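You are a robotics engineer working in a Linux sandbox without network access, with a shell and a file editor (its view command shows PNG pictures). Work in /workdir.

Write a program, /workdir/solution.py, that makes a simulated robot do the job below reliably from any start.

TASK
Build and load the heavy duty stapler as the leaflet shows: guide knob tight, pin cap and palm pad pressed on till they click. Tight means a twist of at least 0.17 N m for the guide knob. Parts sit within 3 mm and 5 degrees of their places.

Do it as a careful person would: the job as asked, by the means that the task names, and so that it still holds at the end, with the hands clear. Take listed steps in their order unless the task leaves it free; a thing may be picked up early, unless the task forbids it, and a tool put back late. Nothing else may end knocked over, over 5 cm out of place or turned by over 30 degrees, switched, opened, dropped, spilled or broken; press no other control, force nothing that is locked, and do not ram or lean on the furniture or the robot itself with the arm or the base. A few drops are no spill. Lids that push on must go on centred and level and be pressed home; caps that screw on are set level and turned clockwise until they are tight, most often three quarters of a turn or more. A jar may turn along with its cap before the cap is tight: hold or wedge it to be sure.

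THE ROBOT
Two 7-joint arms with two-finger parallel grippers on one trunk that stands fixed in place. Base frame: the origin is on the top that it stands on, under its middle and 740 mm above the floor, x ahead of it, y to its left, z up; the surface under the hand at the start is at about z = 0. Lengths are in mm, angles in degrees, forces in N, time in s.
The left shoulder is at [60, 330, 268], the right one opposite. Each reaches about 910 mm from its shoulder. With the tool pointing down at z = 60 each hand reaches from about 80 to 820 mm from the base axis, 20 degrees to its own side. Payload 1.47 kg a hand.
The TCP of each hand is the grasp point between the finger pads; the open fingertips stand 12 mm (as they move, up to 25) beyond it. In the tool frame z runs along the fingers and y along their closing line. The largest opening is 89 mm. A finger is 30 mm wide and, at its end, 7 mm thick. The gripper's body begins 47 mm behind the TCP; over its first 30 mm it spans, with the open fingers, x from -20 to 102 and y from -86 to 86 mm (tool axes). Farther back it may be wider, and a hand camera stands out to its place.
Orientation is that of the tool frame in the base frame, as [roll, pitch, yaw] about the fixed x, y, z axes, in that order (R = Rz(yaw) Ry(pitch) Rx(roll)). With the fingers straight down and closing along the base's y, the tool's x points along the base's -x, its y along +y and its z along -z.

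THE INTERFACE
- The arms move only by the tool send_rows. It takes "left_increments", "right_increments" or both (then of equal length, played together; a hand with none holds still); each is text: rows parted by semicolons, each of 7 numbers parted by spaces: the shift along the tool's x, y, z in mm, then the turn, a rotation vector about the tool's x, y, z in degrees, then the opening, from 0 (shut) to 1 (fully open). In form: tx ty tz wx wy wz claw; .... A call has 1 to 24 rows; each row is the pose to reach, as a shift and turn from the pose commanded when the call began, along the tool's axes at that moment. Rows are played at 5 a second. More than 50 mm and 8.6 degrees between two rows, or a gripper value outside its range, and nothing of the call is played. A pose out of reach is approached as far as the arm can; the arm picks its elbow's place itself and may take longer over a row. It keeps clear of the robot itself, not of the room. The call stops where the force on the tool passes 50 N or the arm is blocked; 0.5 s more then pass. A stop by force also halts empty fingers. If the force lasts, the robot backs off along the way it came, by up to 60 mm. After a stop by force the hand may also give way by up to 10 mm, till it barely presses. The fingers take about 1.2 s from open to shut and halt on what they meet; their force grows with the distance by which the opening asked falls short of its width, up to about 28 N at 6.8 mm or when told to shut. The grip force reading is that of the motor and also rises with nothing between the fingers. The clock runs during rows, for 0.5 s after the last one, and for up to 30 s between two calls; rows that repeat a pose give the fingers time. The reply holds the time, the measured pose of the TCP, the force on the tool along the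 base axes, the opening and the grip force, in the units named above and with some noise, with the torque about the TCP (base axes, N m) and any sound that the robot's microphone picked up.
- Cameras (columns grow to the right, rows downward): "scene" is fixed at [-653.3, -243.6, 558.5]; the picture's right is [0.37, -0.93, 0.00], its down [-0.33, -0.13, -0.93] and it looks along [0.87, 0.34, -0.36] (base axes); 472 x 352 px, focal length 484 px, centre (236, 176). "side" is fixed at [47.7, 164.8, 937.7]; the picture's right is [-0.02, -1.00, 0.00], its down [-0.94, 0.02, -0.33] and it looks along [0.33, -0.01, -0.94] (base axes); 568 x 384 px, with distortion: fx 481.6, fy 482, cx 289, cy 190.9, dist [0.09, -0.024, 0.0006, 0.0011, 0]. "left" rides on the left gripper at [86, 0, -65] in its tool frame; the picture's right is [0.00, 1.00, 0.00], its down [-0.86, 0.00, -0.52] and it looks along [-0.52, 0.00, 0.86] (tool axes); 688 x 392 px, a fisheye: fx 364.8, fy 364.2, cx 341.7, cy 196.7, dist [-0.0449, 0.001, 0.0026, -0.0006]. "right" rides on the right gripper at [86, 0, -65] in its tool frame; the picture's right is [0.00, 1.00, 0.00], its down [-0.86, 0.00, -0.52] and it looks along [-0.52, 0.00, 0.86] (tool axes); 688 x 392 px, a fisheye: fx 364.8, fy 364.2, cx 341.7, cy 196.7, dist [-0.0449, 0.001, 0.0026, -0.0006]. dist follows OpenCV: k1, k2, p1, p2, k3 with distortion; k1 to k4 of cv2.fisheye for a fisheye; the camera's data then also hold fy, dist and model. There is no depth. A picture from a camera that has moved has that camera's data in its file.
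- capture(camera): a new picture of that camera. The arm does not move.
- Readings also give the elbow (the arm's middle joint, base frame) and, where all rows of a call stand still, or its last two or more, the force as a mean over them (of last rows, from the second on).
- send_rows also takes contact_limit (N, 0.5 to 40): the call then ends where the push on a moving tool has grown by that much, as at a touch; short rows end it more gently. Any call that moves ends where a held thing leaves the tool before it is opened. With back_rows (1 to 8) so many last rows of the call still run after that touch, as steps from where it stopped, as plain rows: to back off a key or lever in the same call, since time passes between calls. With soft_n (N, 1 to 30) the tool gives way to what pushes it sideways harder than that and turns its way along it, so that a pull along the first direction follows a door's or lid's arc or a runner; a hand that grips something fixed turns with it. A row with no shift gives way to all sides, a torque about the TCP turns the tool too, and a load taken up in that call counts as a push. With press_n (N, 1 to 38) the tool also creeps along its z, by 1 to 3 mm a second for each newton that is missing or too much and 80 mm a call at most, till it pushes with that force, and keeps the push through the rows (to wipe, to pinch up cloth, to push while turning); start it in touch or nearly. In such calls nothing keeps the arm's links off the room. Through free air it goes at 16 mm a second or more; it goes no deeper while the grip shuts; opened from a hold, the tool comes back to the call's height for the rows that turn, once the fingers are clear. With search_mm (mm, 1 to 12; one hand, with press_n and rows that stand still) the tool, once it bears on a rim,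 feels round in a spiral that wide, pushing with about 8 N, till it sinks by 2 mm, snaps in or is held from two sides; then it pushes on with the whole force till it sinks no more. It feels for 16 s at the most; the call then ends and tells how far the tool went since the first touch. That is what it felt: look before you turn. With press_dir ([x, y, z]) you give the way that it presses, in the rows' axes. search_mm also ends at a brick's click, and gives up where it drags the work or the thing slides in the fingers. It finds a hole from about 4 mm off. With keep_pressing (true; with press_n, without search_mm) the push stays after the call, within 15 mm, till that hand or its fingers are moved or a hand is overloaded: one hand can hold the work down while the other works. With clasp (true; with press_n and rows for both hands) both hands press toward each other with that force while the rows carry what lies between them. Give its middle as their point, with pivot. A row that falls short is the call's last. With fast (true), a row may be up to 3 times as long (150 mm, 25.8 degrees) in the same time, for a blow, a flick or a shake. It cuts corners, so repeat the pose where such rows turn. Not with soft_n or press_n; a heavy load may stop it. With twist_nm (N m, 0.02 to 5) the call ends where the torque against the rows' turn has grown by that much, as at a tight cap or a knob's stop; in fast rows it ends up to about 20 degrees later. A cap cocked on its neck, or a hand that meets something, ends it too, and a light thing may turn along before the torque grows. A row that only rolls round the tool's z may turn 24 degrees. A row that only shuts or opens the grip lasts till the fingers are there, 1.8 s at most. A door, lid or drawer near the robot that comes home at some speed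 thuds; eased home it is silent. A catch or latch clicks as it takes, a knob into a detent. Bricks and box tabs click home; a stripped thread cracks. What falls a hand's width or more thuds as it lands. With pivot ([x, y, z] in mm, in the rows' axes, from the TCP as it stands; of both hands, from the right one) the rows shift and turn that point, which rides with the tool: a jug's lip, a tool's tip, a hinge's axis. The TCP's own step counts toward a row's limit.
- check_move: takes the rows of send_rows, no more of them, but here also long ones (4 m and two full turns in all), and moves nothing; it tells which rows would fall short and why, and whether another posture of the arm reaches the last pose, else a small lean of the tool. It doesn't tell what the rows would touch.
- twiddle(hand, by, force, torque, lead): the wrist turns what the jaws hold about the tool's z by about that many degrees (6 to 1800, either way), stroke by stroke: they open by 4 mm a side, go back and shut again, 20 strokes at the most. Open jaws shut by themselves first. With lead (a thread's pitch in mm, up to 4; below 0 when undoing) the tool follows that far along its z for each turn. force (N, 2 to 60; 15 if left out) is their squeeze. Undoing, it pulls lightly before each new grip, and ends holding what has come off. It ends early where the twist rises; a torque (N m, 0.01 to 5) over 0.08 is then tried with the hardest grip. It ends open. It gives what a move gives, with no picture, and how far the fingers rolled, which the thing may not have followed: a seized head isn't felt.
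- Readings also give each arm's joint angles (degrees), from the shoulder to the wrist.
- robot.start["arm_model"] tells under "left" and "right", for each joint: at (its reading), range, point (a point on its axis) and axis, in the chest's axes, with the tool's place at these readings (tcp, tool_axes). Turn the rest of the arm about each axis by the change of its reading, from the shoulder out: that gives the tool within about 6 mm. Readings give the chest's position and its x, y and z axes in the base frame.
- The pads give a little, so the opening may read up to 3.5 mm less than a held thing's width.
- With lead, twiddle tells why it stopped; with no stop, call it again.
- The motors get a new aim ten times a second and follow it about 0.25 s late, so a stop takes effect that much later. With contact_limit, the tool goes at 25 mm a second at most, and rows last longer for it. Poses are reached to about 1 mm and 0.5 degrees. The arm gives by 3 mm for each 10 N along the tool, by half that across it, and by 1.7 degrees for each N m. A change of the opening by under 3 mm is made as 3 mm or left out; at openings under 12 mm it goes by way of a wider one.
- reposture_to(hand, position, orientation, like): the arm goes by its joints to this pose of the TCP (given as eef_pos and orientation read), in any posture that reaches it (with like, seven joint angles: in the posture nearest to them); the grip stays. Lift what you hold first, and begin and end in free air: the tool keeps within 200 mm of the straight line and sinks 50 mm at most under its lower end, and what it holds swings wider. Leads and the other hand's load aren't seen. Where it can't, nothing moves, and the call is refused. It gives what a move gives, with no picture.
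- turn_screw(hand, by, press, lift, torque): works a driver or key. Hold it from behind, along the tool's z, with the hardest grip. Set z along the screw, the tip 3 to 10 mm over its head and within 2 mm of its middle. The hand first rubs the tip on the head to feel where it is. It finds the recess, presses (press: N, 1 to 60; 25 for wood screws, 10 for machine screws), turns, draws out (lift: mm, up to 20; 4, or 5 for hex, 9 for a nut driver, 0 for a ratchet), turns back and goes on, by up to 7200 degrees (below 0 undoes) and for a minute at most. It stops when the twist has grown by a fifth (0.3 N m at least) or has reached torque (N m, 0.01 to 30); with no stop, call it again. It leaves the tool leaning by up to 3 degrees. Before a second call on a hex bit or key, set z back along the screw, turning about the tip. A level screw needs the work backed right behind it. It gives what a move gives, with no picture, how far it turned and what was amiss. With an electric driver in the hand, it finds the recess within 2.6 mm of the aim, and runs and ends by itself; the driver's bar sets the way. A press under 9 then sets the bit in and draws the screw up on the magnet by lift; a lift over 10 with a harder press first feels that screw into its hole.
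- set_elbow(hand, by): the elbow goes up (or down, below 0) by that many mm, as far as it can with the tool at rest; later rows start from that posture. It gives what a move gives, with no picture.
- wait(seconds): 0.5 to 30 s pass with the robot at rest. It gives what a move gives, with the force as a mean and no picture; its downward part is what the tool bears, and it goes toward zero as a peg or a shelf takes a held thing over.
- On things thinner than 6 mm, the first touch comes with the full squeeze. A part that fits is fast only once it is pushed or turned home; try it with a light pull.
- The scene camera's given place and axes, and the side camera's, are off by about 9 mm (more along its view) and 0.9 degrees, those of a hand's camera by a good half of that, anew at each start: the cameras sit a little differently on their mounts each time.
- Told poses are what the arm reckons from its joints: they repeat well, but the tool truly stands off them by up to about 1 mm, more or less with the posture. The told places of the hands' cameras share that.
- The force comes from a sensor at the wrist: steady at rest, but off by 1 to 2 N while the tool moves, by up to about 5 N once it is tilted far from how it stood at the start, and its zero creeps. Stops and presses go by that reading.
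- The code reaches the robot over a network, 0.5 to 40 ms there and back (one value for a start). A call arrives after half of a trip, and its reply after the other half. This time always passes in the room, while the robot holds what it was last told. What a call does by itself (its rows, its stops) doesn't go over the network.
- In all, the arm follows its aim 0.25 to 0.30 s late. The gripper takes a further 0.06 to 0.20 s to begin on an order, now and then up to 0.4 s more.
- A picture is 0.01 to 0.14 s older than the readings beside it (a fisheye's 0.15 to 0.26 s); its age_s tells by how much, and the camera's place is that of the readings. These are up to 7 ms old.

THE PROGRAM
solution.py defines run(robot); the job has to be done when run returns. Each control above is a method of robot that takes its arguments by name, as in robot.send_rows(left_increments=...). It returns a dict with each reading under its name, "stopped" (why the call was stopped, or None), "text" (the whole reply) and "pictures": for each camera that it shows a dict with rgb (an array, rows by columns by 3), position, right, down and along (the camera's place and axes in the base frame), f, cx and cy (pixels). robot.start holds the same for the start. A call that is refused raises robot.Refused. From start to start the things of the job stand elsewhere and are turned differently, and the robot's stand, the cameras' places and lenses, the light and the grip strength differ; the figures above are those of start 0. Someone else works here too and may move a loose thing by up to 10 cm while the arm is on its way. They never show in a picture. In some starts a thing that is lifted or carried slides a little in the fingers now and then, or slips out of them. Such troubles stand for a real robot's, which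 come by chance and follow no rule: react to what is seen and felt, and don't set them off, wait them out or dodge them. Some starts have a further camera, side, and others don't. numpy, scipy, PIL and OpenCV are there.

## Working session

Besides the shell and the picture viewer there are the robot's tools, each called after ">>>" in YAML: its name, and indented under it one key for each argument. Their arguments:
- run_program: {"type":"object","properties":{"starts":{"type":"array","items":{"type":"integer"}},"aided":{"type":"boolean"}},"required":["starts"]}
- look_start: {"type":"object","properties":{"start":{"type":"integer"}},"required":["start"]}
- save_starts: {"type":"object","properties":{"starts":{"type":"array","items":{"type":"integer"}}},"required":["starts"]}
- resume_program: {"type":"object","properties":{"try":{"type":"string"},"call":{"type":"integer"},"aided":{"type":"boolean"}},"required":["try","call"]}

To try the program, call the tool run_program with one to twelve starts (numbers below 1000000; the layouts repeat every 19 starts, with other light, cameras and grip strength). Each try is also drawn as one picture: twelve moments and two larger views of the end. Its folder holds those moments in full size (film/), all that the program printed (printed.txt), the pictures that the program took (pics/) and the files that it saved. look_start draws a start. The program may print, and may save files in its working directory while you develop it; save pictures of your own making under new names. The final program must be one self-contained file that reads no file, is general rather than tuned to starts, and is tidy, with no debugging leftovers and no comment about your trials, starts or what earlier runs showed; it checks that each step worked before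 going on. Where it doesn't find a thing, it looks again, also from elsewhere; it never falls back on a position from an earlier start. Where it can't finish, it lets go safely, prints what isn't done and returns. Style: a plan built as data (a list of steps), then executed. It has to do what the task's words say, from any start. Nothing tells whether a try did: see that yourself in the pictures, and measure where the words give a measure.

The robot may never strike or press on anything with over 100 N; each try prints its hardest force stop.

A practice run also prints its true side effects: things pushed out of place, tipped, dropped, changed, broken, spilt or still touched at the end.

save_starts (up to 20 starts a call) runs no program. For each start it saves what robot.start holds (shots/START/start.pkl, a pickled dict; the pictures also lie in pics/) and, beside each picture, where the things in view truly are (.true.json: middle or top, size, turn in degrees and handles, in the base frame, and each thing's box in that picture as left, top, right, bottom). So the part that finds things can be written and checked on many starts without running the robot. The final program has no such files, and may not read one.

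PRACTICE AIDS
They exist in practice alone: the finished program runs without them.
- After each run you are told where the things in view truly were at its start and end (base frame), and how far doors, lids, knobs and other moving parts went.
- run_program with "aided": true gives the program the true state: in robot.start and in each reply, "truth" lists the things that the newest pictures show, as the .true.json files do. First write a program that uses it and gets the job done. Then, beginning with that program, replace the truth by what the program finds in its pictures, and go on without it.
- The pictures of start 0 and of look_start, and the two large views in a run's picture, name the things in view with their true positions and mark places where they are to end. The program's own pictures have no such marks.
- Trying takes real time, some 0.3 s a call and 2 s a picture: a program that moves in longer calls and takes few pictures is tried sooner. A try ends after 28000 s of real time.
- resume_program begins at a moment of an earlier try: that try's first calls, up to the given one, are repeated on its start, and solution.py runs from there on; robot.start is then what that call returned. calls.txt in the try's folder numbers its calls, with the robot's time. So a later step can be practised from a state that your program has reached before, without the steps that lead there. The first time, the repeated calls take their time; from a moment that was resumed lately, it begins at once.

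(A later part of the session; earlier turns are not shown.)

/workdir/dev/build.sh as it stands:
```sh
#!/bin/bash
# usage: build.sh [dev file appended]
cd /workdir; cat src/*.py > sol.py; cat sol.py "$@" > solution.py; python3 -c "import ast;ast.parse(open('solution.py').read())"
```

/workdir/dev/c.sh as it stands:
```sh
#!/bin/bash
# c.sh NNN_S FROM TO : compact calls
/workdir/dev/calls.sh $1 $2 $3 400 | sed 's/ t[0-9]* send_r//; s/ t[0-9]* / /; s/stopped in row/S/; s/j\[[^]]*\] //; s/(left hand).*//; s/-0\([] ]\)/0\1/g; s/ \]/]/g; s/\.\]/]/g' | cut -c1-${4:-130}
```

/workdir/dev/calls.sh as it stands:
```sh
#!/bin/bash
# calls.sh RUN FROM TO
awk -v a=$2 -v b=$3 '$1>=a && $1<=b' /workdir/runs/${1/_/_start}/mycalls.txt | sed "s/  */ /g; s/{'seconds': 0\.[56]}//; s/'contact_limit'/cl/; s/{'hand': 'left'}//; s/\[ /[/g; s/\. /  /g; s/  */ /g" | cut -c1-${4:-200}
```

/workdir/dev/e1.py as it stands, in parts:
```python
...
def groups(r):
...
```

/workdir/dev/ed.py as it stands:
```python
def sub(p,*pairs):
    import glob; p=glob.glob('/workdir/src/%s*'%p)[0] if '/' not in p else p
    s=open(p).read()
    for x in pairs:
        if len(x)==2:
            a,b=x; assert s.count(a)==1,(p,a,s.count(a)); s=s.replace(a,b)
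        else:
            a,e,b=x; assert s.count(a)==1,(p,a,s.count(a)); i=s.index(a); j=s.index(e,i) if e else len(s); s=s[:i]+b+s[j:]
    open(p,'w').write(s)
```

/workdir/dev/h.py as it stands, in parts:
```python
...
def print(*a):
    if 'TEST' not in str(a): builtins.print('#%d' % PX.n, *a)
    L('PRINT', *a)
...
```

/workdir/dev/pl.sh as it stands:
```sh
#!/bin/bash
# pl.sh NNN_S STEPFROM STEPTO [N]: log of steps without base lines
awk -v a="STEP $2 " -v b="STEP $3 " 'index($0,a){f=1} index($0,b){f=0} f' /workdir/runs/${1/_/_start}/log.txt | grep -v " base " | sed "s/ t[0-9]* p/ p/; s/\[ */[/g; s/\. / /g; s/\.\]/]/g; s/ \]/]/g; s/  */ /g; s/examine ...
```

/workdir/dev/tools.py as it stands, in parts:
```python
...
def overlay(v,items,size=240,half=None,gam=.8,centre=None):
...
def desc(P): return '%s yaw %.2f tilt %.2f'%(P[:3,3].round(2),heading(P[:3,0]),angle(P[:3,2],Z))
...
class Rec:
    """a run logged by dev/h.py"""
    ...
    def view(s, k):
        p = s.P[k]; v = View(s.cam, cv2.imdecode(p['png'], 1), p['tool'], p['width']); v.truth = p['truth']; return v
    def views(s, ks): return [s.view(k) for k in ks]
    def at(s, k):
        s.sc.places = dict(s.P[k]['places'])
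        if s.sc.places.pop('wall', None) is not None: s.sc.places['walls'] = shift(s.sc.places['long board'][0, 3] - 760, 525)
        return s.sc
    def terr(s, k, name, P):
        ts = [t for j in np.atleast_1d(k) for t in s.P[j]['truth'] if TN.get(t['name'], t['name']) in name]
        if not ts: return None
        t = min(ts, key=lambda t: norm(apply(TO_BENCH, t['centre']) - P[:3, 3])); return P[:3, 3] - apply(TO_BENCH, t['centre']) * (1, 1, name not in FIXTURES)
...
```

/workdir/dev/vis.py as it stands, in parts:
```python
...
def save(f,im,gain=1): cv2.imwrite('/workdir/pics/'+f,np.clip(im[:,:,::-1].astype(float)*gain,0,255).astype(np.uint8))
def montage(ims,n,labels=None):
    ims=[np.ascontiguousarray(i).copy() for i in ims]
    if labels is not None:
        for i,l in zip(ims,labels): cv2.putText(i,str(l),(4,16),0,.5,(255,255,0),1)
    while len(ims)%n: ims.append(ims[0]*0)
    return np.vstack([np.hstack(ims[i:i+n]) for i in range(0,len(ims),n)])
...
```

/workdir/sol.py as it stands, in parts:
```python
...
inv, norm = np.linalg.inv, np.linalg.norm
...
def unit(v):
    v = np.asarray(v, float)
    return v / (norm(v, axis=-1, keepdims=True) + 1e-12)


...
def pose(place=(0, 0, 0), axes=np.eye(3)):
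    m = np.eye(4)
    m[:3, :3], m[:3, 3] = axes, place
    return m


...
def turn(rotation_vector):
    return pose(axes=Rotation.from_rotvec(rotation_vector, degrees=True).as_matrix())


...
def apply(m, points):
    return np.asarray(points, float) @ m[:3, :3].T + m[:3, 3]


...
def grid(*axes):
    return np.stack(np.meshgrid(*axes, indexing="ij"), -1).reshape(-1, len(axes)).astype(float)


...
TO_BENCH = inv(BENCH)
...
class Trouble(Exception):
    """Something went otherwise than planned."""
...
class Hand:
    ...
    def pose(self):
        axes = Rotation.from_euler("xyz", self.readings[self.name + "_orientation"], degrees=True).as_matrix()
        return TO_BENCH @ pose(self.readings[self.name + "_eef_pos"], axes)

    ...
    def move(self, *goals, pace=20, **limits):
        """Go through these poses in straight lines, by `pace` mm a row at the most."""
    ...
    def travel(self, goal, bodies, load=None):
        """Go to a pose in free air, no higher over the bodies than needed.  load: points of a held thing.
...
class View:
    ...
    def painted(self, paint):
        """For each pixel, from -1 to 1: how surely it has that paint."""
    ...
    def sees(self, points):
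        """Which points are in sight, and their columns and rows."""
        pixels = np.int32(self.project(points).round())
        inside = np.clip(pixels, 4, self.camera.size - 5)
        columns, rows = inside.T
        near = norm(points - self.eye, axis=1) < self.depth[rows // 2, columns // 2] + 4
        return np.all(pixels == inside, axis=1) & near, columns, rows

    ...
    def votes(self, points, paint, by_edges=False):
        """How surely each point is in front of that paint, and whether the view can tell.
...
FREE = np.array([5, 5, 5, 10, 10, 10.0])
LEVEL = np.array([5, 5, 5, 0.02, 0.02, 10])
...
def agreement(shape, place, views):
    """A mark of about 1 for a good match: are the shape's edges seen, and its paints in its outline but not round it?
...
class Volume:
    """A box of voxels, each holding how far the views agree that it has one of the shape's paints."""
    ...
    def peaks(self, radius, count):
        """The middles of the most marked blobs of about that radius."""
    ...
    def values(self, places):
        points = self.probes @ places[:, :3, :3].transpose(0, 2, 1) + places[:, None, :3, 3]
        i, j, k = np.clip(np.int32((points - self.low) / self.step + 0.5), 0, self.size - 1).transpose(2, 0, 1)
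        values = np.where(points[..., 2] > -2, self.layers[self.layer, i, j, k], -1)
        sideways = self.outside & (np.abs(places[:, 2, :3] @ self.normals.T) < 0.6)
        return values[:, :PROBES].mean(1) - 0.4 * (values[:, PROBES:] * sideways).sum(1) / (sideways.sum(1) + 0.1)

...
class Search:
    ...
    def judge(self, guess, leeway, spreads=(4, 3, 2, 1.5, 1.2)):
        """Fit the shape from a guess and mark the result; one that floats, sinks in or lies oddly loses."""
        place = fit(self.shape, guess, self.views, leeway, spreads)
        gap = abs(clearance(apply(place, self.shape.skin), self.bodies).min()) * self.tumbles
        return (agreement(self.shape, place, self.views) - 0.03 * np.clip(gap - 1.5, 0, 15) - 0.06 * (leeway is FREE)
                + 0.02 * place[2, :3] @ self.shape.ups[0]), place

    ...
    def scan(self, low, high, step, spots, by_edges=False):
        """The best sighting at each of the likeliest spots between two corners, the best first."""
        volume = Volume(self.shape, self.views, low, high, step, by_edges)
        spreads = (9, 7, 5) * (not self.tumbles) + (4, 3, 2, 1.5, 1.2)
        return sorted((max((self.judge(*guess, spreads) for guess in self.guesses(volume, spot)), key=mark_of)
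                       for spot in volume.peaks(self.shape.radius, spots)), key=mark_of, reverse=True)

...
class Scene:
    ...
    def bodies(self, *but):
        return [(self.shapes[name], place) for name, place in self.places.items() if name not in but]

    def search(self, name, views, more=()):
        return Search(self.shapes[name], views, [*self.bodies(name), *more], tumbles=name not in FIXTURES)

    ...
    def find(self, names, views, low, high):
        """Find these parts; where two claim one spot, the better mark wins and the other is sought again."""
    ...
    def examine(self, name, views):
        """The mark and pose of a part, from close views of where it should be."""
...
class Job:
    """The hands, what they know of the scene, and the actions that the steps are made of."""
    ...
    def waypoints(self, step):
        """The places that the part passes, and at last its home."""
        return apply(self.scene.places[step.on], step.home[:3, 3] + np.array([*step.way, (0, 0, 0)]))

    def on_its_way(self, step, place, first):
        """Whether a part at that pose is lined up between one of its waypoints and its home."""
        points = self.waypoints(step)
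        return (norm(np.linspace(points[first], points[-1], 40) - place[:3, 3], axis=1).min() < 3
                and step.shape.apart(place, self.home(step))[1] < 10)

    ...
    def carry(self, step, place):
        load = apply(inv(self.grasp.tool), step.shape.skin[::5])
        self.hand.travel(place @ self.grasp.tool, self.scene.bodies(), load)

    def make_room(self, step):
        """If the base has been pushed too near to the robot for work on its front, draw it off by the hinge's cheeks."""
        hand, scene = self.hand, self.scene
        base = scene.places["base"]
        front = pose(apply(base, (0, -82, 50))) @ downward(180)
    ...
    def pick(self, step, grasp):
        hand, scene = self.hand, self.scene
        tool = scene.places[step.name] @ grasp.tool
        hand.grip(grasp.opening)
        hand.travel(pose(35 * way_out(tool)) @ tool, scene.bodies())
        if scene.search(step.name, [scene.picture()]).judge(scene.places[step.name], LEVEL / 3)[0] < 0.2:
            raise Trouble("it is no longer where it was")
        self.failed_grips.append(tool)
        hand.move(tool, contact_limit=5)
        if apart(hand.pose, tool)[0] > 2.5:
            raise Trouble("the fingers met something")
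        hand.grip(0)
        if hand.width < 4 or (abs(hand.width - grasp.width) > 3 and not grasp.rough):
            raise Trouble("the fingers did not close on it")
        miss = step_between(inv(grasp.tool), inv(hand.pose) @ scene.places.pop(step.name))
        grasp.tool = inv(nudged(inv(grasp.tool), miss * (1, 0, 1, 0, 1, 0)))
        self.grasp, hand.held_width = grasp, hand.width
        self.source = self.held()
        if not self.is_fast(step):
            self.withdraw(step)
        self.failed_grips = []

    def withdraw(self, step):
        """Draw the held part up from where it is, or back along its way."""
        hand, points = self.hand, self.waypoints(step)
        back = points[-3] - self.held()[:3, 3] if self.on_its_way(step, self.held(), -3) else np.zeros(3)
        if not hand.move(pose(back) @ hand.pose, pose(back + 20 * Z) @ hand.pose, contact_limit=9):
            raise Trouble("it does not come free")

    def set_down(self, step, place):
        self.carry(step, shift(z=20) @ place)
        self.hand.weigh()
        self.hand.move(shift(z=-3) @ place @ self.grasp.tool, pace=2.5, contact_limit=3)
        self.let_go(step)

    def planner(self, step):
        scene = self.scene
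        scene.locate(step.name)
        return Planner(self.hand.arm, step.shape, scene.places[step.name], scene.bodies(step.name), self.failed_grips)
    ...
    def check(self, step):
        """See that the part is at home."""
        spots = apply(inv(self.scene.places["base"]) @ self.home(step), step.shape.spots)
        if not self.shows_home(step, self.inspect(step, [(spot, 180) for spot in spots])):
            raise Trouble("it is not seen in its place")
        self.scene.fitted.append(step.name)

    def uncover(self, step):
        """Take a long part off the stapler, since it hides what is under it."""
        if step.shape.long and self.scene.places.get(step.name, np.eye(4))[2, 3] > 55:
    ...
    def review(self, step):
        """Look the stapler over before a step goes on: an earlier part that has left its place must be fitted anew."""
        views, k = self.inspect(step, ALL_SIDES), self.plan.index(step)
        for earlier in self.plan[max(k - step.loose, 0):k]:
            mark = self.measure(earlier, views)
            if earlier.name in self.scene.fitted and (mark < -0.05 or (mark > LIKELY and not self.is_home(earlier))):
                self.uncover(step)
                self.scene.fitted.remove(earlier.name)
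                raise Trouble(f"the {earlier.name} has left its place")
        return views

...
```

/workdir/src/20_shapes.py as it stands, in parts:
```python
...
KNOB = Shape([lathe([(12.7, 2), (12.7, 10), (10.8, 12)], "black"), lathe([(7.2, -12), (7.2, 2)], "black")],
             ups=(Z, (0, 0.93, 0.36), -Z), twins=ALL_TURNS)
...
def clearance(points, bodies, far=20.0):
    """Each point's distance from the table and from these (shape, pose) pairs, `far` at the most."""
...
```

```bash
cd /workdir && for f in $(grep -l "slipped" runs/04[23]*/printed.txt runs/032_start1331/printed.txt runs/029*/printed.txt); do d=$(dirname $f); for n in $(grep slipped $f | cut -d' ' -f1 | tr -d '#'); do echo "== ${d#runs/} $(grep "^#$n " $f | cut -c1-30)"; awk -v n=$n '$1>=n-1 && $1<=n' $d/mycalls.txt | sed 's/ f\[.*\] w/ w/; s/j\[[^]]*\]//; s/  */ /g' | cut -c1-110; grep -A6 "^#$n .*slipped" $d/log.txt | grep examine | head -1| sed 's/  */ /g' | cut -c1-130; done; done
```

```text
== 042_start2104 #638 front strip: it slipped o
637 t932 send_r {'contact_limit': 9} [-566.3 114.7 64.5] w12.9 
638 t934 send_r [-516.5 114.1 151.1] w0.0 stopped in row 7 (left hand): the held thing left the tool; 
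#682 t994 p85 examine front strip 0.65 [57. 23. 0.] [-560. 113.8 17.5] err[ 0.8 -0. -0.5] tilt 3/0 
== 042_start2119 #231 guide knob: it slipped ou
230 t354 send_r {'contact_limit': 9} [-642.1 -119. 49.3] w24.8 
231 t356 send_r [-627.7 -107.6 73.7] w0.0 stopped in row 9 (left hand): the held thing left the tool; 
#276 t420 p51 examine guide knob -0.25 [ 6. -4. 0.] [-90.2 330.5 22.7] err[782.4 660. 751.7] tilt 0/68 
== 042_start2119 #1065 front strip: it slipped 
1064 t1536 send_r {'contact_limit': 9} [-590.8 69.1 64. ] w12.8 
1065 t1540 send_r [-350.3 61.2 143.8] w0.0 stopped in row 16 (left hand): the held thing left the tool; thud
#1110 t1622 p237 examine front strip 0.96 [50. 92. 0.] [-431.8 63.6 14.2] err[ 0.2 -0.7 0.2] tilt 90/90 
== 042_start2189 #1080 pin cap: it slipped out 
1079 t1604 send_r {'contact_limit': 9} [-552.7 172.7 59. ] w19.6 
1080 t1607 send_r [-596.7 172. 127.1] w0.0 stopped in row 9 (left hand): the held thing left the tool; 
#1121 t1664 p156 examine pin cap 1.25 [89. 81. 5.] [-570.2 161.8 18. ] err[-0.2 0.6 0. ] tilt 90/90 
== 042_start2209 #1135 rear strip: it slipped o
1134 t1580 send_r {'contact_limit': 9} [-566.6 115.2 64.6] w12.7 
1135 t1582 send_r [-533.4 116.7 146.8] w0.0 stopped in row 6 (left hand): the held thing left the tool; 
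#1179 t1643 p175 examine rear strip 0.81 [55. 47. 0.] [-566.4 114.2 17.5] err[ 0.7 -0.3 -0.5] tilt 0/0 
== 042_start2209 #1571 pin cap: it slipped out 
1570 t2237 send_r [-404.9 269.8 117.3] w20.0 
1571 t2238 send_r [-388.3 279.8 118.7] w0.0 stopped in row 6 (left hand): the held thing left the tool; thud
#1618 t2305 p251 examine pin cap 1.36 [99. 82. 3.] [-358.8 298. 8.6] err[ 0.4 -0.4 0.6] tilt 180/180 
== 043_start3104 #634 magazine: it slipped out 
633 t915 send_r [-208.2 139.4 47.2] w22.0 
634 t917 send_r {'contact_limit': 9} [-208. 139.1 67.7] w0.0 stopped in row 5 (left hand): the held thing left
#700 t1018 p99 examine magazine 1.00 [53. 86. 1.] [-202.4 135.6 29.7] err[-0.2 -0.2 -0.3] tilt 0/0 
== 043_start3104 #1160 front strip: it slipped 
1159 t1670 send_r [-630. 217.1 44.5] w12.8 
1160 t1672 send_r {'contact_limit': 9} [-630.2 217.2 64.9] w0.0 stopped in row 5 (left hand): the held thing l
#1208 t1736 p189 examine front strip 0.90 [53. 59. 0.] [-628.2 216.3 17.7] err[ 0.4 -0.7 -0.3] tilt 0/0 
== 043_start3116 #735 front strip: it slipped o
734 t1065 send_r {'contact_limit': 9} [-614.8 114.7 64.7] w12.9 
735 t1066 send_r [-573.9 120.2 147.9] w0.0 stopped in row 6 (left hand): the held thing left the tool; 
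#783 t1133 p111 examine front strip 0.78 [63. 26. 0.] [-615.7 115.5 17.9] err[-0.5 -0.5 -0.1] tilt 0/0 
== 043_start3136 #1904 front strip: it slipped 
1903 t2877 send_r [-796.8 34.9 82.4] w44.9 
1904 t2880 send_r [-757.9 57.6 65.7] w15.5 stopped in row 12 (left hand): the held thing left the tool; 
#1949 t2950 p404 examine front strip 0.64 [54. 23. 0.] [-789.8 30.8 10.7] err[ 0.7 -0.3 0.7] tilt 180/180 
== 043_start3171 #602 return spring: it slipped
601 t851 send_r [-752.9 40.9 29. ] w17.6 
602 t853 send_r {'contact_limit': 9} [-752.9 40.5 49.3] w0.0 stopped in row 4 (left hand): the held thing left
#649 t932 p86 examine return spring 0.94 [67. 55. 0.] [-760.5 50.1 8.2] err[ 0.4 0.6 -0.8] tilt 90/90 
== 043_start3171 #1416 rear strip: it slipped o
1415 t2187 send_r {'contact_limit': 9} [-740.8 51.5 56.8] w12.8 
1416 t2188 send_r [-716.2 68.6 143.9] w0.0 stopped in row 7 (left hand): the held thing left the tool; thud
#1464 t2252 p235 examine rear strip 0.85 [57. 53. 0.] [-741. 50.6 9.9] err[ 0.7 0.4 -0.1] tilt 0/0 
== 043_start3171 #1781 pusher: it slipped out o
1780 t2740 send_r [-715.9 23.7 71. ] w72.0 
1781 t2746 send_r [-737.2 33. 96.4] w32.8 stopped in row 24 (left hand): the held thing left the tool; 
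#1823 t2802 p299 examine pusher 0.92 [51. 84. 2.] [-721.3 15.3 6.1] err[0.6 0.5 0.1] tilt 90/90 
== 043_start3204 #987 front strip: it slipped o
986 t1444 send_r {'contact_limit': 9} [-730.7 39.7 50.5] w44.8 
987 t1448 send_r [-758.4 47.5 66.2] w15.4 stopped in row 19 (left hand): the held thing left the tool; 
#1035 t1510 p157 examine front strip 0.80 [54. 51. 0.] [-783.6 56.6 6.7] err[-0.2 0. 0.7] tilt 90/90 
== 043_start3204 #1631 rear strip: it slipped o
1630 t2364 send_r {'contact_limit': 9} [-562.3 71.3 63.7] w12.8 
1631 t2366 send_r [-454.2 111.7 105.2] w0.0 stopped in row 7 (left hand): the held thing left the tool; 
#1679 t2427 p273 examine rear strip 0.68 [48. 34. 0.] [-499.8 102.2 18.1] err[ 0.1 -0.4 0.1] tilt 0/0 
== 032_start1331 #95 anvil: it slipped out of t
94 t141 send_r [-693.6 30.1 27.3] w25.9 
95 t143 send_r {'contact_limit': 9} [-693.5 29.8 47.3] w0.0 stopped in row 4 (left hand): the held thing left 
#142 t204 p30 examine anvil 1.32 [94. 91. 14.] [-690.6 34.4 5.2] err[ 0.2 -0.3 0.2] tilt 0/0 
== 029_start0 #510 return spring: it slipped
509 t747 send_r [-740.6 238.8 42.1] w17.5 
510 t749 send_r {'contact_limit': 9} [-740.9 238.9 62.1] w0.0 stopped in row 5 (left hand): the held thing lef
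#558 t814 p69 examine return spring 0.91 [45. 88. 0.] [-739.8 237.7 18.5] err[-0.2 0.1 0.5] tilt 0/180 
== 029_start10 #229 guide knob: it slipped ou
228 t352 send_r [-742. 180.9 66.6] w24.8 
229 t358 send_r [-744.7 179.3 64.3] w0.0 stopped in row 24 (left hand): the held thing left the tool; 
#273 t420 p50 examine guide knob 0.76 [37. 89. 9.] [-761.3 233.8 10.6] err[ 0.2 -0.2 -0.4] tilt 69/68 
== 029_start10 #1108 pin cap: it slipped out 
1107 t1632 send_r [-534.9 162.4 71.6] w20.0 
1108 t1635 send_r [-435.1 221.7 88.6] w0.0 stopped in row 13 (left hand): the held thing left the tool; 
#1154 t1693 p155 examine pin cap 0.83 [46. 86. 8.] [-371.3 244.2 10. ] err[ 0.6 0.9 -0. ] tilt 90/88 
== 029_start7 #777 magazine: it slipped out 
776 t1148 send_r [-759.2 -21.7 30. ] w21.9 
777 t1149 send_r {'contact_limit': 9} [-758.8 -21.4 50.3] w0.0 stopped in row 5 (left hand): the held thing le
```

```bash
cd /workdir && dev/pl.sh 043_3136 2 3 24; dev/py <<E
R=Rec('043_3136')
ks=R.find('guide knob','comb')[:12]; print(ks); V=R.views(ks); sc=R.at(ks[-1]+1)
t=[t for v in V for t in v.truth if t['name']=='guide knob'][0]; c=apply(TO_BENCH,t['centre']); print(c,t['tilt'],apply(inv(sc.places['base']),c))
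S=sc.search('guide knob',V); m,P=S.judge(pose(c),LEVEL); print(m,agreement.last,P[:3,3])
save('a.png',montage([overlay(v,[(KNOB,P)],230,half=70) for v in V[3:9]],3))
corners = apply(sc.places["base"], grid([-60, 60], [-160, 150], [2, 100]))
vol=Volume(KNOB,S.views,corners.min(0),corners.max(0),3,True); print(vol.peaks(KNOB.radius,12))
E
```

```text
#175 p32 STEP 2 guide knob
#187 p35 ex guide knob 0.94 [53 82 3] [-590.7 109 20.8] err[0.4 0.1 0.8] 
#187 p35 grasp c0 w25/39 f134 l0>f127 l0
#202 p36 PRINT guide knob: TEST drop at [0.2 -78 59.8] w0
#222 p39 ex guide knob 0.06 [3 0 0] [-340.6 79.3 35.8] err[-6.8 19.9 -5.2] tilt 0/41 HOME [-13.5 11.9 0.7] 0.9
#249 p46 survey missing ['guide knob']
#302 p58 comb [-308.2 271.5 75]
#315 p61 ex guide knob 0.16 [12 -4 0] [-301.4 260.7 69.1] err[32.3 201.3 28.1] tilt 69/41 
#346 p69 survey missing ['guide knob']
#374 p76 survey missing []
#388 p79 ex guide knob 0.21 [17 6 3] [-209.5 187.4 22.1] err[124.2 128 -18.9] tilt 111/41 
#388 p79 PRINT guide knob: it is not to be seen
#417 p86 survey missing ['guide knob']
#448 p94 survey missing []
#465 p97 ex guide knob 0.18 [26 13 3] [-142.7 266.3 5.3] err[191.1 206.9 -35.7] tilt 69/41 
#523 p109 comb [-312.3 269.9 78.9]
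#536 p112 ex guide knob 0.07 [10 -1 0] [-305 255.1 71.1] err[28.7 195.7 30.1] tilt 120/41 
#564 p119 survey missing ['guide knob']
#591 p126 survey missing ['guide knob']
#591 p126 PRINT guide knob: it is not to be seen
#623 p134 survey missing ['guide knob']
#676 p146 comb [-312.3 270.5 78.4]
#689 p149 ex guide knob 0.11 [5 0 0] [-331.4 264.2 94.7] err[2.3 204.8 53.7] tilt 0/41 
#717 p156 survey missing ['guide knob']
[46, 47, 48, 49, 50, 51, 52, 53, 54, 55, 56, 57]
[-333.75   59.4    41.  ] 41 [ -5.67 -85.42  40.9 ]
0.2162869793076246 [0.11 0.02 0.  ] [-334.17   58.61   40.32]
[[-337.59   68.75   29.06]
 [-307.59  239.75   59.06]
 [-331.59  242.75   56.06]
 [-328.59  272.75   80.06]
 [-313.59  266.75   98.06]
 [-331.59   35.75   32.06]
 [-301.59  296.75    2.06]
 [-340.59  296.75    2.06]]
```

View /workdir/pics/a.png

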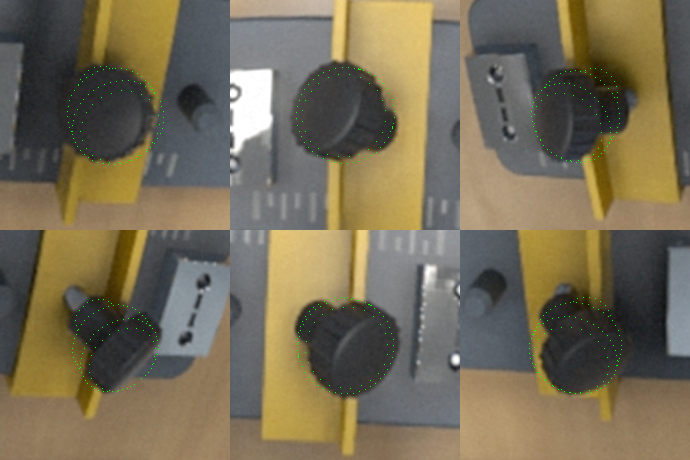

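```bash
cd /workdir && dev/py <<E
R=Rec('043_3136')
ks=R.find('guide knob','comb')[:12]; V=R.views(ks); sc=R.at(ks[-1]+1)
c=np.array([-333.75,59.4,41]); S=sc.search('guide knob',V)
m,P=max((S.judge(pose(c)@turn(a*Z)@turn(41*X),FREE) for a in range(0,360,20)),key=mark_of); agreement(KNOB,P,S.views); print(m,agreement.last,desc(P))
for v in S.views[3:9]:
    pts=apply(P,KNOB.faces[KNOB.probes,:3]); s,cc,rr=v.sees(pts); vo,to=v.votes(pts,'black'); print(s.mean().round(2),v.painted('black')[rr,cc].mean(),to.mean().round(2),v.votes(pts,'black',True)[0].mean().round(2), np.median(v.rgb[rr,cc],0), np.median(v.rgb.reshape(-1,3),0))
corners = apply(sc.places["base"], grid([-60, 60], [-160, 150], [2, 100]))
for m,Q in S.scan(corners.min(0),corners.max(0),3,5,by_edges=True): print(round(m,2),desc(Q))
ims=[]
for v in S.views[3:9:2]:
    ims+=[v.rgb[::2,::2],np.repeat(np.uint8(127*(v.painted('black')+1))[::2,::2,None],3,2),np.repeat(np.uint8(127*(v.busy+1))[::2,::2,None],3,2)]
save('a.png',montage(ims,3))
E
```

```text
0.6863566715382737 [0.41 0.04 0.  ] [-333.24   59.15   41.4 ] yaw -25.39 tilt 41.25
0.98 0.912 0.0 -0.4 [33. 33. 32.] [129. 110.  83.]
1.0 0.937 0.0 0.33 [44. 43. 42.] [137. 117.  95.]
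1.0 0.8975 0.0 0.81 [32. 32. 33.] [116.  98.  74.]
0.99 0.787 0.03 0.98 [30. 29. 29.] [121. 100.  74.]
1.0 0.862 0.0 0.51 [38. 37. 36.] [129. 111.  88.]
0.99 0.764 0.07 0.02 [30. 28. 28.] [127. 108.  84.]
0.11 [-310.31  271.16   75.5 ] yaw -20.90 tilt 0.00
0.07 [-309.13  242.32   67.87] yaw -115.23 tilt 0.00
0.04 [-313.48  263.48   84.44] yaw 8.33 tilt 48.64
0.02 [-329.74  244.41   62.5 ] yaw 64.42 tilt 0.00
-0.02 [-335.29   65.02   35.86] yaw 118.63 tilt 0.00
```

View /workdir/pics/a.png

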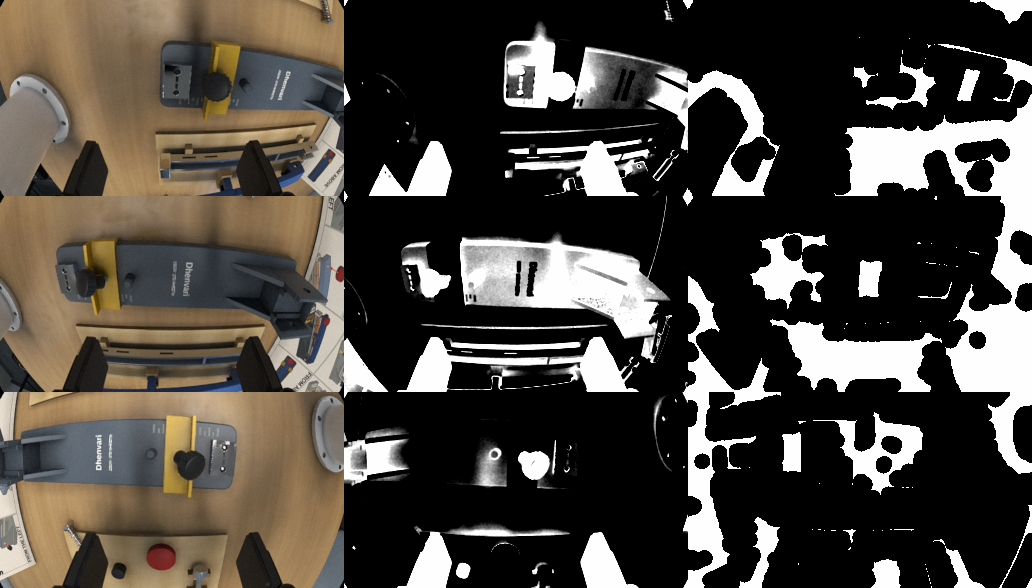

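```bash
cd /workdir/dev && python3 - <<E
from ed import sub
sub('40',('''        view.depth, view.known_edges, view.taken = self.depth.copy(), self.known_edges.copy(), {}
''','''        view.known_edges, layers = self.known_edges.copy(), defaultdict(self.depth.copy)
'''),
('''                view.depth[window] = np.minimum(view.depth[window], depths + 12''','''        return view
''','''                layers[paint][window] = np.minimum(layers[paint][window], depths + 12 * (paint == "board"))
        depth = np.min(list(layers.values()), axis=0)
        view.depth = cv2.erode(depth, None)
        view.taken = {paint: cv2.dilate(np.uint8(layer < depth + 1), None) > 0 for paint, layer in layers.items()}
'''))
sub('10',('import itertools\n','import itertools\nfrom collections import defaultdict\n'))
E
cd ..; bash dev/build.sh; dev/py <<E
R=Rec('043_3136')
ks=R.find('guide knob','comb')[:12]; V=R.views(ks); sc=R.at(ks[-1]+1)
S=sc.search('guide knob',V)
corners = apply(sc.places["base"], grid([-60, 60], [-160, 150], [2, 100]))
for m,Q in S.scan(corners.min(0),corners.max(0),3,5,by_edges=True): print(round(m,2),desc(Q))
sc=R.at(38); m,Q=sc.examine('guide knob',R.views([36,37,38])); print(m,desc(Q))
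E
cat dev/p2.sh dev/e1.py dev/e5.py
```

```text
0.66 [-333.32   59.24   41.8 ] yaw -104.08 tilt 43.18
0.12 [-314.21  264.86   77.66] yaw -94.09 tilt 0.00
0.11 [-313.8   270.41   73.52] yaw -6.34 tilt 0.00
0.08 [-310.32  256.44   74.89] yaw -31.35 tilt 0.00
0.03 [-310.31  244.31   70.36] yaw -125.04 tilt 0.00
0.49276955445778636 [-335.9    56.03   42.52] yaw -100.15 tilt 0.00
#!/bin/bash
# p2.sh "script args" RUNNO : runs the script on all starts of that run, 2 at a time
export OMP_NUM_THREADS=1 OPENBLAS_NUM_THREADS=1; cd /workdir/dev; c="$1"; shift
for r in "$@"; do ls -d ../runs/${r}_*; done | sed 's#.*/##; s/start//' | xargs -P2 -n1 python3 $c 2>&1
# offline examine of all close-view groups: e1.py NAME-REGEX RUNS...
from tools import *
np.set_printoptions(precision=0)
def groups(r):
    k=0
    while k<len(r.P):
        p=r.P[k]
        if 'close_views' in p['by'] and 'calibrate' not in p['by'] and ('locate' in p['by'] or 'check' in p['by']) and k+2<len(r.P):
            n=1
            while k+n<len(r.P) and r.P[k+n]['by']==p['by'] and all(np.array_equal(r.P[k+n]['places'].get(x),p['places'][x]) for x in p['places']): n+=1
            yield list(range(k,k+n)),'check' in p['by']; k+=n
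        else: k+=1
if __name__=='__main__':
  for d in sys.argv[2:]:
    r=Rec(d); o=[]
    for ks,chk in groups(r):
        n=r.P[ks[0]]['step']
        if not re.search(sys.argv[1],n) or n not in r.P[ks[0]]['places']: continue
        sc=r.at(ks[0]); m,P=sc.examine(n,r.views(ks)); e=r.terr(ks[-1:],n,P); t=[t for t in r.P[ks[-1]]['truth'] if TN.get(t['name'],t['name']) in n]
        fl=n=='magazine' and angle(P[:3,1],tpose(t[0])[:3,1])>90
        o.append('%s%s %.2f%s%s'%(n.split()[-1][:3],'*'*chk,m,' ERR%s'%(e is not None and round(norm(e))) if e is None or norm(e)>2.2 else '',' FLIP'*int(fl)))
    print(d,', '.join(o),flush=True)
# approach-view marks, check marks, comb test: e5.py RUN
from tools import *
from e1 import groups
d=sys.argv[1]; r=Rec(d); o=[]
for k,p in enumerate(r.P):
    if 'pick' in p['by']:
        sc=r.at(k); n=p['step']; s=sc.search(n,[r.view(k)]); P=sc.places[n]
        o.append('%s %d/%d'%(n.split()[-1][:3],100*s.judge(P,LEVEL/3)[0],100*max(s.judge(pose(q)@P,LEVEL/3)[0] for q in ((30,30,0),(-30,-30,0)))))
print(d,'PICK',' '.join(o)); o=[]
job=Job.__new__(Job); job.scene=r.sc; job.fastened={s.name for s in PLAN}
for ks,chk in groups(r):
    if not chk: continue
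    n=r.P[ks[0]]['step']; sc=r.at(min(ks[-1]+1,len(r.P)-1)); V=r.views(ks); m=job.measure(STEP[n],V); P=sc.places[n]; e=r.terr(ks[-1:],n,P)
    o.append('%s %d%s%s'%(n.split()[-1][:3],100*m,'' if job.is_home(STEP[n]) else ' OFF','' if e is not None and norm(e)<2.2 else ' ERR%s'%(e is not None and round(norm(e)))))
    if STEP[n].shape.long: o[-1]+=' k%s'%(apply(P,STEP[n].key)-apply(job.home(STEP[n]),STEP[n].key)).round(1)
    if n in ('anvil','return spring','magazine','guide knob'):
        c=apply(sc.places['base'],grid([-60,60],[-160,150],[2,100])); m,P=sc.seek(n,V,c.min(0),c.max(0),3,5,by_edges=True); o[-1]+=' (comb %d e%d)'%(100*m,norm(r.terr(ks[-1:],n,P)))
print(d,'CHECK',' '.join(o))
```

```bash
cd /workdir && cat > dev/e10.py <<'E'
# regression of examine on logged close views, only where the part truly is near the expected place: e10.py RUN
from tools import *
from e1 import groups
d=sys.argv[1]; r=Rec(d); o=[]; ms=[]
for ks,chk in groups(r):
    n=r.P[ks[0]]['step']
    if n not in r.P[ks[0]]['places'] or len(ks)>6: continue
    e=r.terr(ks[-1:],n,r.P[ks[0]]['places'][n]); near=e is not None and norm(e)<12
    sc=r.at(ks[0]); m,P=sc.examine(n,r.views(ks)); e=r.terr(ks[-1:],n,P); e=99 if e is None else norm(e)
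    if near: ms.append(m)
    if (near and (m<.56 or e>2.2)) or (not near and m>.4 and e>2.2): o.append('p%d %s%s %.2f e%.0f%s'%(ks[0],n.split()[-1][:3],'*'*chk,m,e,'' if near else ' FALSE'))
print(d,len(ms),'med %.2f'%np.median(ms),', '.join(o),flush=True)
E
mkdir -p /tmp/reg && (timeout 560 dev/p2.sh e10.py 043 | grep -v -E "Traceback|File|Error|^ " ) 
```

```text
numpy/_core/fromnumeric.py:3860: RuntimeWarning: Mean of empty slice.
numpy/_core/_methods.py:144: RuntimeWarning: invalid value encountered in scalar divide
043_3116 0 med nan 
043_3131 30 med 0.92 p181 cap* 0.41 e0
043_3104 42 med 0.94 p355 cap* 0.52 e1
043_3144 41 med 0.97 p207 cap* 0.45 e0
numpy/_core/fromnumeric.py:3860: RuntimeWarning: Mean of empty slice.
numpy/_core/_methods.py:144: RuntimeWarning: invalid value encountered in scalar divide
043_3156 0 med nan 
043_3136 49 med 0.88 p36 kno 0.49 e4, p596 pin* 0.55 e0, p639 cap* 0.54 e1
numpy/_core/fromnumeric.py:3860: RuntimeWarning: Mean of empty slice.
numpy/_core/_methods.py:144: RuntimeWarning: invalid value encountered in scalar divide
043_3171 0 med nan 
numpy/_core/fromnumeric.py:3860: RuntimeWarning: Mean of empty slice.
numpy/_core/_methods.py:144: RuntimeWarning: invalid value encountered in scalar divide
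043_3177 0 med nan 
```

```bash
cd /workdir && grep " base " runs/043_start3164/log.txt | awk '{k=int($5/4)" "int($6/4); if(k!=l) print; l=k}' | cut -c1-70 | head; grep " base " runs/043_start3184/log.txt | head -4 | cut -c1-70; dev/pl.sh 043_3164 8 9 60
```

```text
#29 t33 p7 base -329.16 147.39 -0.00 yaw -2.78 err[ 0.3  0.3 -0. ] til
#102 t149 p23 base -291.70 103.39 0.58 yaw -10.00 err[0.3 0.9 0.6] til
#145 t230 p32 base -292.03 103.53 -0.29 yaw -9.84 err[ 0.   1.  -0.3] 
#153 t248 p32 base -291.41 106.48 0.00 yaw -9.80 err[0.6 3.9 0. ] tilt
#2748 t4156 p494 base -292.12 105.32 -0.01 yaw -9.95 err[-0.8  0.7 -0.
#2828 t4281 p502 base -291.89 105.20 -0.00 yaw -10.02 err[-0.6  0.5 -0
#29 t33 p7 base -352.95 148.84 -0.00 yaw -2.58 err[ 0.6  0.3 -0. ] til
#102 t148 p23 base -366.23 49.28 -0.50 yaw -1.54 err[ 0.1 -0.2 -0.5] t
#148 t210 p32 base -366.40 49.03 0.07 yaw -1.53 err[-0.1 -0.5  0.1] ti
#148 t210 p32 base -366.36 49.07 -0.00 yaw -1.60 err[-0.1 -0.4 -0. ] t
#1779 p323 STEP 8 lever
#1848 p335 ex magazine 0.73 [50 13 0] [-290.4 106.5 63.7] err[-0.5 0.5 -0.3] HOME [0.9 1.2 -0.4] 0.3
#1848 p335 ex front strip 0.77 [51 45 0] [-307.4 9.3 66.4] err[0.2 0.1 -0.6] HOME [-0.2 -0.3 -0.3] 0.3
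#1848 p335 ex rear strip 1.03 [60 59 0] [-299 54.8 66.4] err[0.1 0.4 -0.6] HOME [0.3 0.5 -0.4] 0.4
#1848 p335 ex pusher 0.92 [50 39 0] [-289.3 113.1 67.1] err[-0.1 0.6 0.1] HOME [0 0.6 -0.2] 0.3
#1877 p341 ex lever 1.00 [57 66 0] [-140.2 130.9 48.3] err[-0.2 0.8 0.3] 
#1877 p341 grasp c4 w33/47 f88 l0>f79 l0
#1890 p343 load slid 2.7 err[0.4 0.2 -2.8] tilt 2/0 w32.8
#1893 p343 adv at [0.1 -0.2 0.6]
#1894 p343 adv at [0 0.1 -1.4]
#1930 p349 ex lever 1.08 [65 77 0] [-291.7 103.6 89.6] err[-0.4 0.4 -0.4] tilt 2/2 HOME [0.1 0.8 0.5] 1.6
#1930 p349 measure lever 1.07 False key [0.4 1.2 3.7]
#1930 p349 PRINT lever: it is not seen in its place
#1961 p355 ex lever 1.11 [63 77 0] [-291.9 103.5 89.8] err[-0.6 0.3 -0.2] tilt 2/2 HOME [-0.1 0.7 0.7] 1.6
#1994 p361 ex lever 1.11 [62 76 0] [-291.8 103.7 89.6] err[-0.4 0.4 -0.4] tilt 2/2 HOME [0 0.9 0.6] 1.6
#1994 p361 grasp c3 w33/47 f79 l2>f135 l0
#2083 p374 ex magazine 0.75 [52 13 0] [-290.5 106.5 63.6] err[-0.6 0.4 -0.4] HOME [0.9 1.2 -0.4] 0.3
#2083 p374 ex front strip 0.81 [52 50 0] [-307.6 9 66.3] err[0 -0.2 -0.7] HOME [-0.3 -0.5 -0.3] 0.5
#2083 p374 ex rear strip 1.01 [59 58 0] [-299.1 54.7 66.4] err[-0 0.3 -0.6] HOME [0.3 0.5 -0.3] 0.4
#2083 p374 ex pusher 0.94 [51 39 0] [-289.4 113 67.1] err[-0.1 0.6 0.1] HOME [0.1 0.6 -0.1] 0.3
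#2155 p386 ex magazine 0.72 [50 13 0] [-290.5 106.5 63.7] err[-0.6 0.4 -0.3] HOME [0.9 1.2 -0.4] 0.3
#2155 p386 ex front strip 0.75 [49 44 0] [-307.4 9.3 66.5] err[0.2 0.1 -0.5] HOME [-0.2 -0.2 -0.3] 0.4
#2155 p386 ex rear strip 0.98 [56 57 0] [-299 54.9 66.5] err[0.1 0.5 -0.5] HOME [0.4 0.8 -0.3] 0.6
#2155 p386 ex pusher 0.93 [51 37 0] [-289.2 113 67.2] err[0 0.6 0.2] HOME [0.2 0.7 -0] 0.4
#2185 p392 ex lever 1.01 [63 84 0] [-640 -110.7 24.3] err[-0.7 -0.3 -0.7] tilt 4/4 
#2185 p392 grasp c3 w33/47 f134 l4>f79 l0
#2199 p394 load slid 2.4 err[0.3 0.4 -2.7] tilt 2/0 w32.8
#2204 p395 load slid 0.2 err[-0.2 -0.2 -2.1] tilt 0/3 w32.8
#2207 p395 adv [1.2 0.1 0] at [0.8 0.4 0.1]
#2208 p395 adv at [-0.2 -0.5 -1.2]
#2244 p401 ex lever 1.06 [64 76 0] [-291.4 103.4 89.5] err[-0.8 0.9 -0.5] tilt 1/1 HOME [0.5 0.6 0.5] 1.4
#2244 p401 measure lever 1.06 False key [0.9 0.9 3]
#2244 p401 PRINT lever: it is not seen in its place
#2273 p408 survey missing []
#2305 p414 ex lever 1.09 [60 77 0] [-291.5 103.4 89.6] err[-0.9 0.9 -0.4] tilt 1/1 HOME [0.5 0.9 -0.1] 1.2
#2368 p426 ex magazine 0.40 [35 -1 3] [-290.4 106.7 63.5] err[-0.5 0.7 -0.5] HOME [0.9 1.5 -0.4] 179.7
#2368 p426 measure magazine 0.39 True key [0.6 1.2 -0.4]
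#2368 p426 ex front strip 0.75 [46 51 0] [-307.4 7.8 66.3] err[0.2 -1.4 -0.7] HOME [0.1 -2 -0.2] 1.3
#2368 p426 ex rear strip 0.60 [33 40 0] [-299.1 52.6 66] err[0 -1.8 -1] HOME [0.7 -1.8 -0.5] 0.3
#2368 p426 ex pusher 0.45 [25 20 0] [-288.8 112.9 67.1] err[0.4 0.4 0.1] HOME [0.5 0.3 0.1] 0.6
#2368 p426 measure pusher 0.43 True key [0.3 0.3 0.2]
#2368 p426 ex lever 1.03 [64 76 0] [-291.3 103.1 89.5] err[-0.7 0.5 -0.5] tilt 1/1 HOME [0.6 0.3 0.6] 1.4
#2368 p426 measure lever 1.03 False key [0.6 0.6 3.4]
#2428 p438 ex magazine 0.43 [37 2 2] [-290.5 106.6 63.6] err[-0.6 0.5 -0.4] HOME [0.9 1.4 -0.3] 179.7
#2428 p438 measure magazine 0.41 True key [0.6 1.2 -0.3]
#2428 p438 ex front strip 0.77 [46 53 0] [-307.7 7.7 66.2] err[-0.1 -1.5 -0.8] HOME [-0.1 -2.1 -0.3] 0.9
#2428 p438 ex rear strip 0.58 [31 40 0] [-299.8 51.7 66.1] err[-0.7 -2.8 -0.9] HOME [0.2 -2.7 -0.5] 1.3
#2428 p438 measure rear strip 0.47 True key [0.5 -0.2 0]
#2428 p438 ex pusher 0.48 [28 19 0] [-289.1 112.9 67.6] err[0.1 0.5 0.6] HOME [0.3 0.4 0.6] 0.3
#2428 p438 measure pusher 0.47 True key [0.2 0.4 0.4]
#2458 p444 ex lever 1.09 [61 76 0] [-291.4 103.3 89.6] err[-0.8 0.8 -0.4] tilt 1/1 HOME [0.5 0.5 0.8] 1.3
#2458 p444 grasp c5 w33/47 f80 l1>f79 l0
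#2471 p446 load slid 1.1 err[-0.4 0.1 -2] tilt 2/0 w33.3
#2474 p446 adv at [-0 0 1.1]
#2475 p446 adv at [-0.1 -0.1 0.6]
#2511 p452 ex lever 1.11 [63 77 0] [-291.9 103.4 88.6] err[0.1 0.9 -0.4] HOME [0.1 0.5 -0.3] 0.3
```

```bash
cd /workdir/dev && python3 - <<'E'
from ed import sub
sub('70',
('''        self.hand.travel(place @ self.grasp.tool, self.scene.bodies(), load)
''','''        try:
            self.hand.travel(place @ self.grasp.tool, self.scene.bodies(), load)
        except NoWay:
            self.failed_grips.append(self.source @ self.grasp.tool)
            raise
'''),
('''            self.withdraw(step)
        self.failed_grips = []

''','''            raise Trouble("it does not come free")''','''            self.withdraw(step)
        self.failed_grips.pop()

    def way_back(self, step):
        """The shift after which the held part can be lifted: back along its way, or out from under the long parts."""
        scene, held = self.scene, self.held()
        if self.on_its_way(step, held, -3):
            return self.waypoints(step)[-3] - held[:3, 3]
        roofs = [(scene.shapes[name], scene.places[name]) for name in scene.fitted
                 if scene.shapes[name].long and scene.places[name][2, 3] > held[2, 3] + 15]
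        column = np.vstack([apply(held, step.shape.skin[::5]) + up * Z for up in range(10, 100, 5)])
        aside = scene.places["base"][:3, 0] * np.sign((inv(scene.places["base"]) @ held)[0, 3])
        return next((far * unit(aside + 0.2 * Z) for far in range(0, 45, 4)
                     if clearance(column + far * aside, roofs).min() > 3), 0 * Z)

    def withdraw(self, step):
        hand, back = self.hand, self.way_back(step)
        if not hand.move(pose(back) @ hand.pose, pose(back + 20 * Z) @ hand.pose, contact_limit=9):
'''),
('''        self.scene.fitted.append(step.name)

    def uncover''','''        self.scene.fitted.append(step.name)
        self.failed_grips = []

    def uncover'''),
('''                self.scene.fitted.remove(earlier.name)
''','''                self.scene.fitted = [other.name for other in self.plan if other.name in self.scene.fitted
                                     and earlier.name not in (other.name, other.on)]
'''))
E
cd ..; bash dev/build.sh; dev/py <<E
R=Rec('043_3184')
for k,P in ((236,None),(584,None)):
    sc=R.at(k); sc.fitted=['anvil','paper guide','guide knob','return spring','magazine','front strip']; m,P=sc.examine('rear strip',R.views([k-2,k-1,k])); sc.places.pop('rear strip')
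    job=Job.__new__(Job); job.scene=sc; job.held=lambda:P
    print(desc(inv(sc.places['base'])@P), (inv(sc.places['base'])@P)[:3,1], job.way_back(STEP['rear strip']))
E
dev/c.sh 043_3184 1563 1578
```

```text
[-32.7   -4.52  24.68] yaw -81.04 tilt 90.05 [-1.    0.04 -0.  ] [-7.84  0.14  1.57]
[ -22.54 -103.73   38.75] yaw 86.71 tilt 96.51 [ 0.5  -0.85 -0.17] [-11.77   0.21   2.35]
1563 [-460.3 87.3 97] f[0.7 -0.4 0.5] t[10 11 -1] w39.2 
1564 [-460 86.9 139.5] f[0.7 -0.4 0] t[6 9 0] w39.2 
1565 repost [-420.9 93.6 140.6] f[-0.3 -0.7 -0.4] t[11 -8 10] w39.2 
1566 wait [-420.9 93.3 140.5] f[-0.3 -0.8 -0.5] t[12 -9 10] w39.2 
1567 [-421.1 93.3 74.4] f[-0.7 -0.7 -0.6] t[13 -12 13] w39.2 
1568 wait [-421.2 93.3 74.5] f[-0.7 -0.9 -0.3] t[12 -12 13] w39.2 
1570 {cl: 5} [-420.6 92.8 40.5] f[-0.5 -0.8 -0.6] t[12 -12 12] w39.2 
1571 [-420.5 93 40.6] f[-0.4 -0.8 -0.2] t[11 -11 10] w20.0 
1572 {cl: 9} [-420.7 93.1 60.3] f[-0.2 -1 -0.6] t[13 -9 12] w20.0 
1573 [-562.9 143.8 124.6] f[-1 -0.6 -0.3] t[18 -10 -1] w20.0 
1574 [-738.9 28 64.6] f[-0.5 0.3 0.7] t[-4 -6 -3] w20.0 
1575 wait [-739 28.1 64.6] f[-0.4 0.2 0.9] t[-4 -6 -2] w20.0 
1576 {cl: 3} [-739.4 27.6 43.5] f[-0.6 0.2 1.7] t[-4 -7 -4] w20.0 S 11 
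1577 [-739.4 27.6 43.4] f[-0.6 0.3 1.2] t[-6 -8 -3] w38.0 
1578 [-748.4 3.1 73.8] f[-0.1 0.2 1.1] t[-3 -4 1] w38.0 
```

```bash
cd /workdir && sed -i 's/roofs).min() > 3), 0 \* Z)/roofs).min() > 8), 0 * Z)/' src/70_job.py && awk 'length>120{print FILENAME":"FNR": "$0}' src/*.py; python3 -m pyflakes sol.py 2>&1 | head; rm -rf runs/043_start{3104,3131,3191,3204}/chunk_* runs/*/pics runs/031_start17/chunk_*; du -sh runs
```

```text
src/20_shapes.py:93:     stripes: where its surface shows grooves, a hole or a coil's turns, as rows of: point, normal, direction across them.
src/20_shapes.py:214:              lathe([(1.9, -35.5), (3.8, -32.2), (3.8, 21.6)], "steel", sides=16)], ups=(Y, (0, 1, 0.11)), twins=ALL_TURNS)
src/20_shapes.py:279:                Solid([(x, 22 * s, z) for s in SIDES for x, z in ((68, -70), (102, -54), (121, -88), (115, -106), (35, -138))])]
src/30_hand.py:37:         links = np.array(list(itertools.accumulate((pose(p - r @ p, r) for p, r in zip(self.points, turns)), np.matmul)))
src/40_view.py:91:                 yield solid.paint, window, solid.depths(back[:3, 3], self.camera.rays[window] @ np.float32(back[:3, :3].T))
src/50_grasp.py:79:         for cost, k, gap in sorted((cost + 15 * i, k, gap) for k, cost in enumerate(costs) for i, gap in enumerate(gaps)):
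src/50_grasp.py:142:         costs = costs + 1000 * np.array([self.room_at(apply(goal, outline) * (1, 1, 0), 20).min() < 20 for goal in goals])
src/60_scene.py:35:         return View(self.camera, hand.robot.capture(camera=hand.name)["pictures"][hand.name]["rgb"], hand.pose, hand.width)
src/60_scene.py:40:         if clearance(apply(tool, hand_skin(0, OPEN)), self.bodies()).min() < 20 or not hand.arm.reaches(tool, self.bodies()):
src/60_scene.py:150:                     if mark < SURE or self.shapes[name].distance(apply(inv(place) @ there, self.shapes[other].skin)).min() < 0:
src/70_job.py:70:         """If the base has been pushed too near to the robot for work on its front, draw it off by the hinge's cheeks."""
src/70_job.py:184:         rings = [apply(swing(Z, way) @ turn(a * Z), r * Y) for r, n in ((1.2, 6), (2.4, 10)) for a in np.arange(n) * 360 / n]
src/90_plan.py:13:     Step("guide knob", KNOB, [Pinch((0, 0, 7), X, 25.4, (9, 5, 2), (0,), lean=0), Pinch((0, 0, 7), X, 25.4, (5, 2, 0), lean=-1)],
src/90_plan.py:20:          + [Pinch((0, -128.2, 10), Y, 13.5, (9, 5), lean=-1), Pinch((0, 0, -3.5), Z, 13, (8, 4, 0, -4), lean=-1, ahead=X)],
python3.13: No module named pyflakes
2.1G	runs
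```

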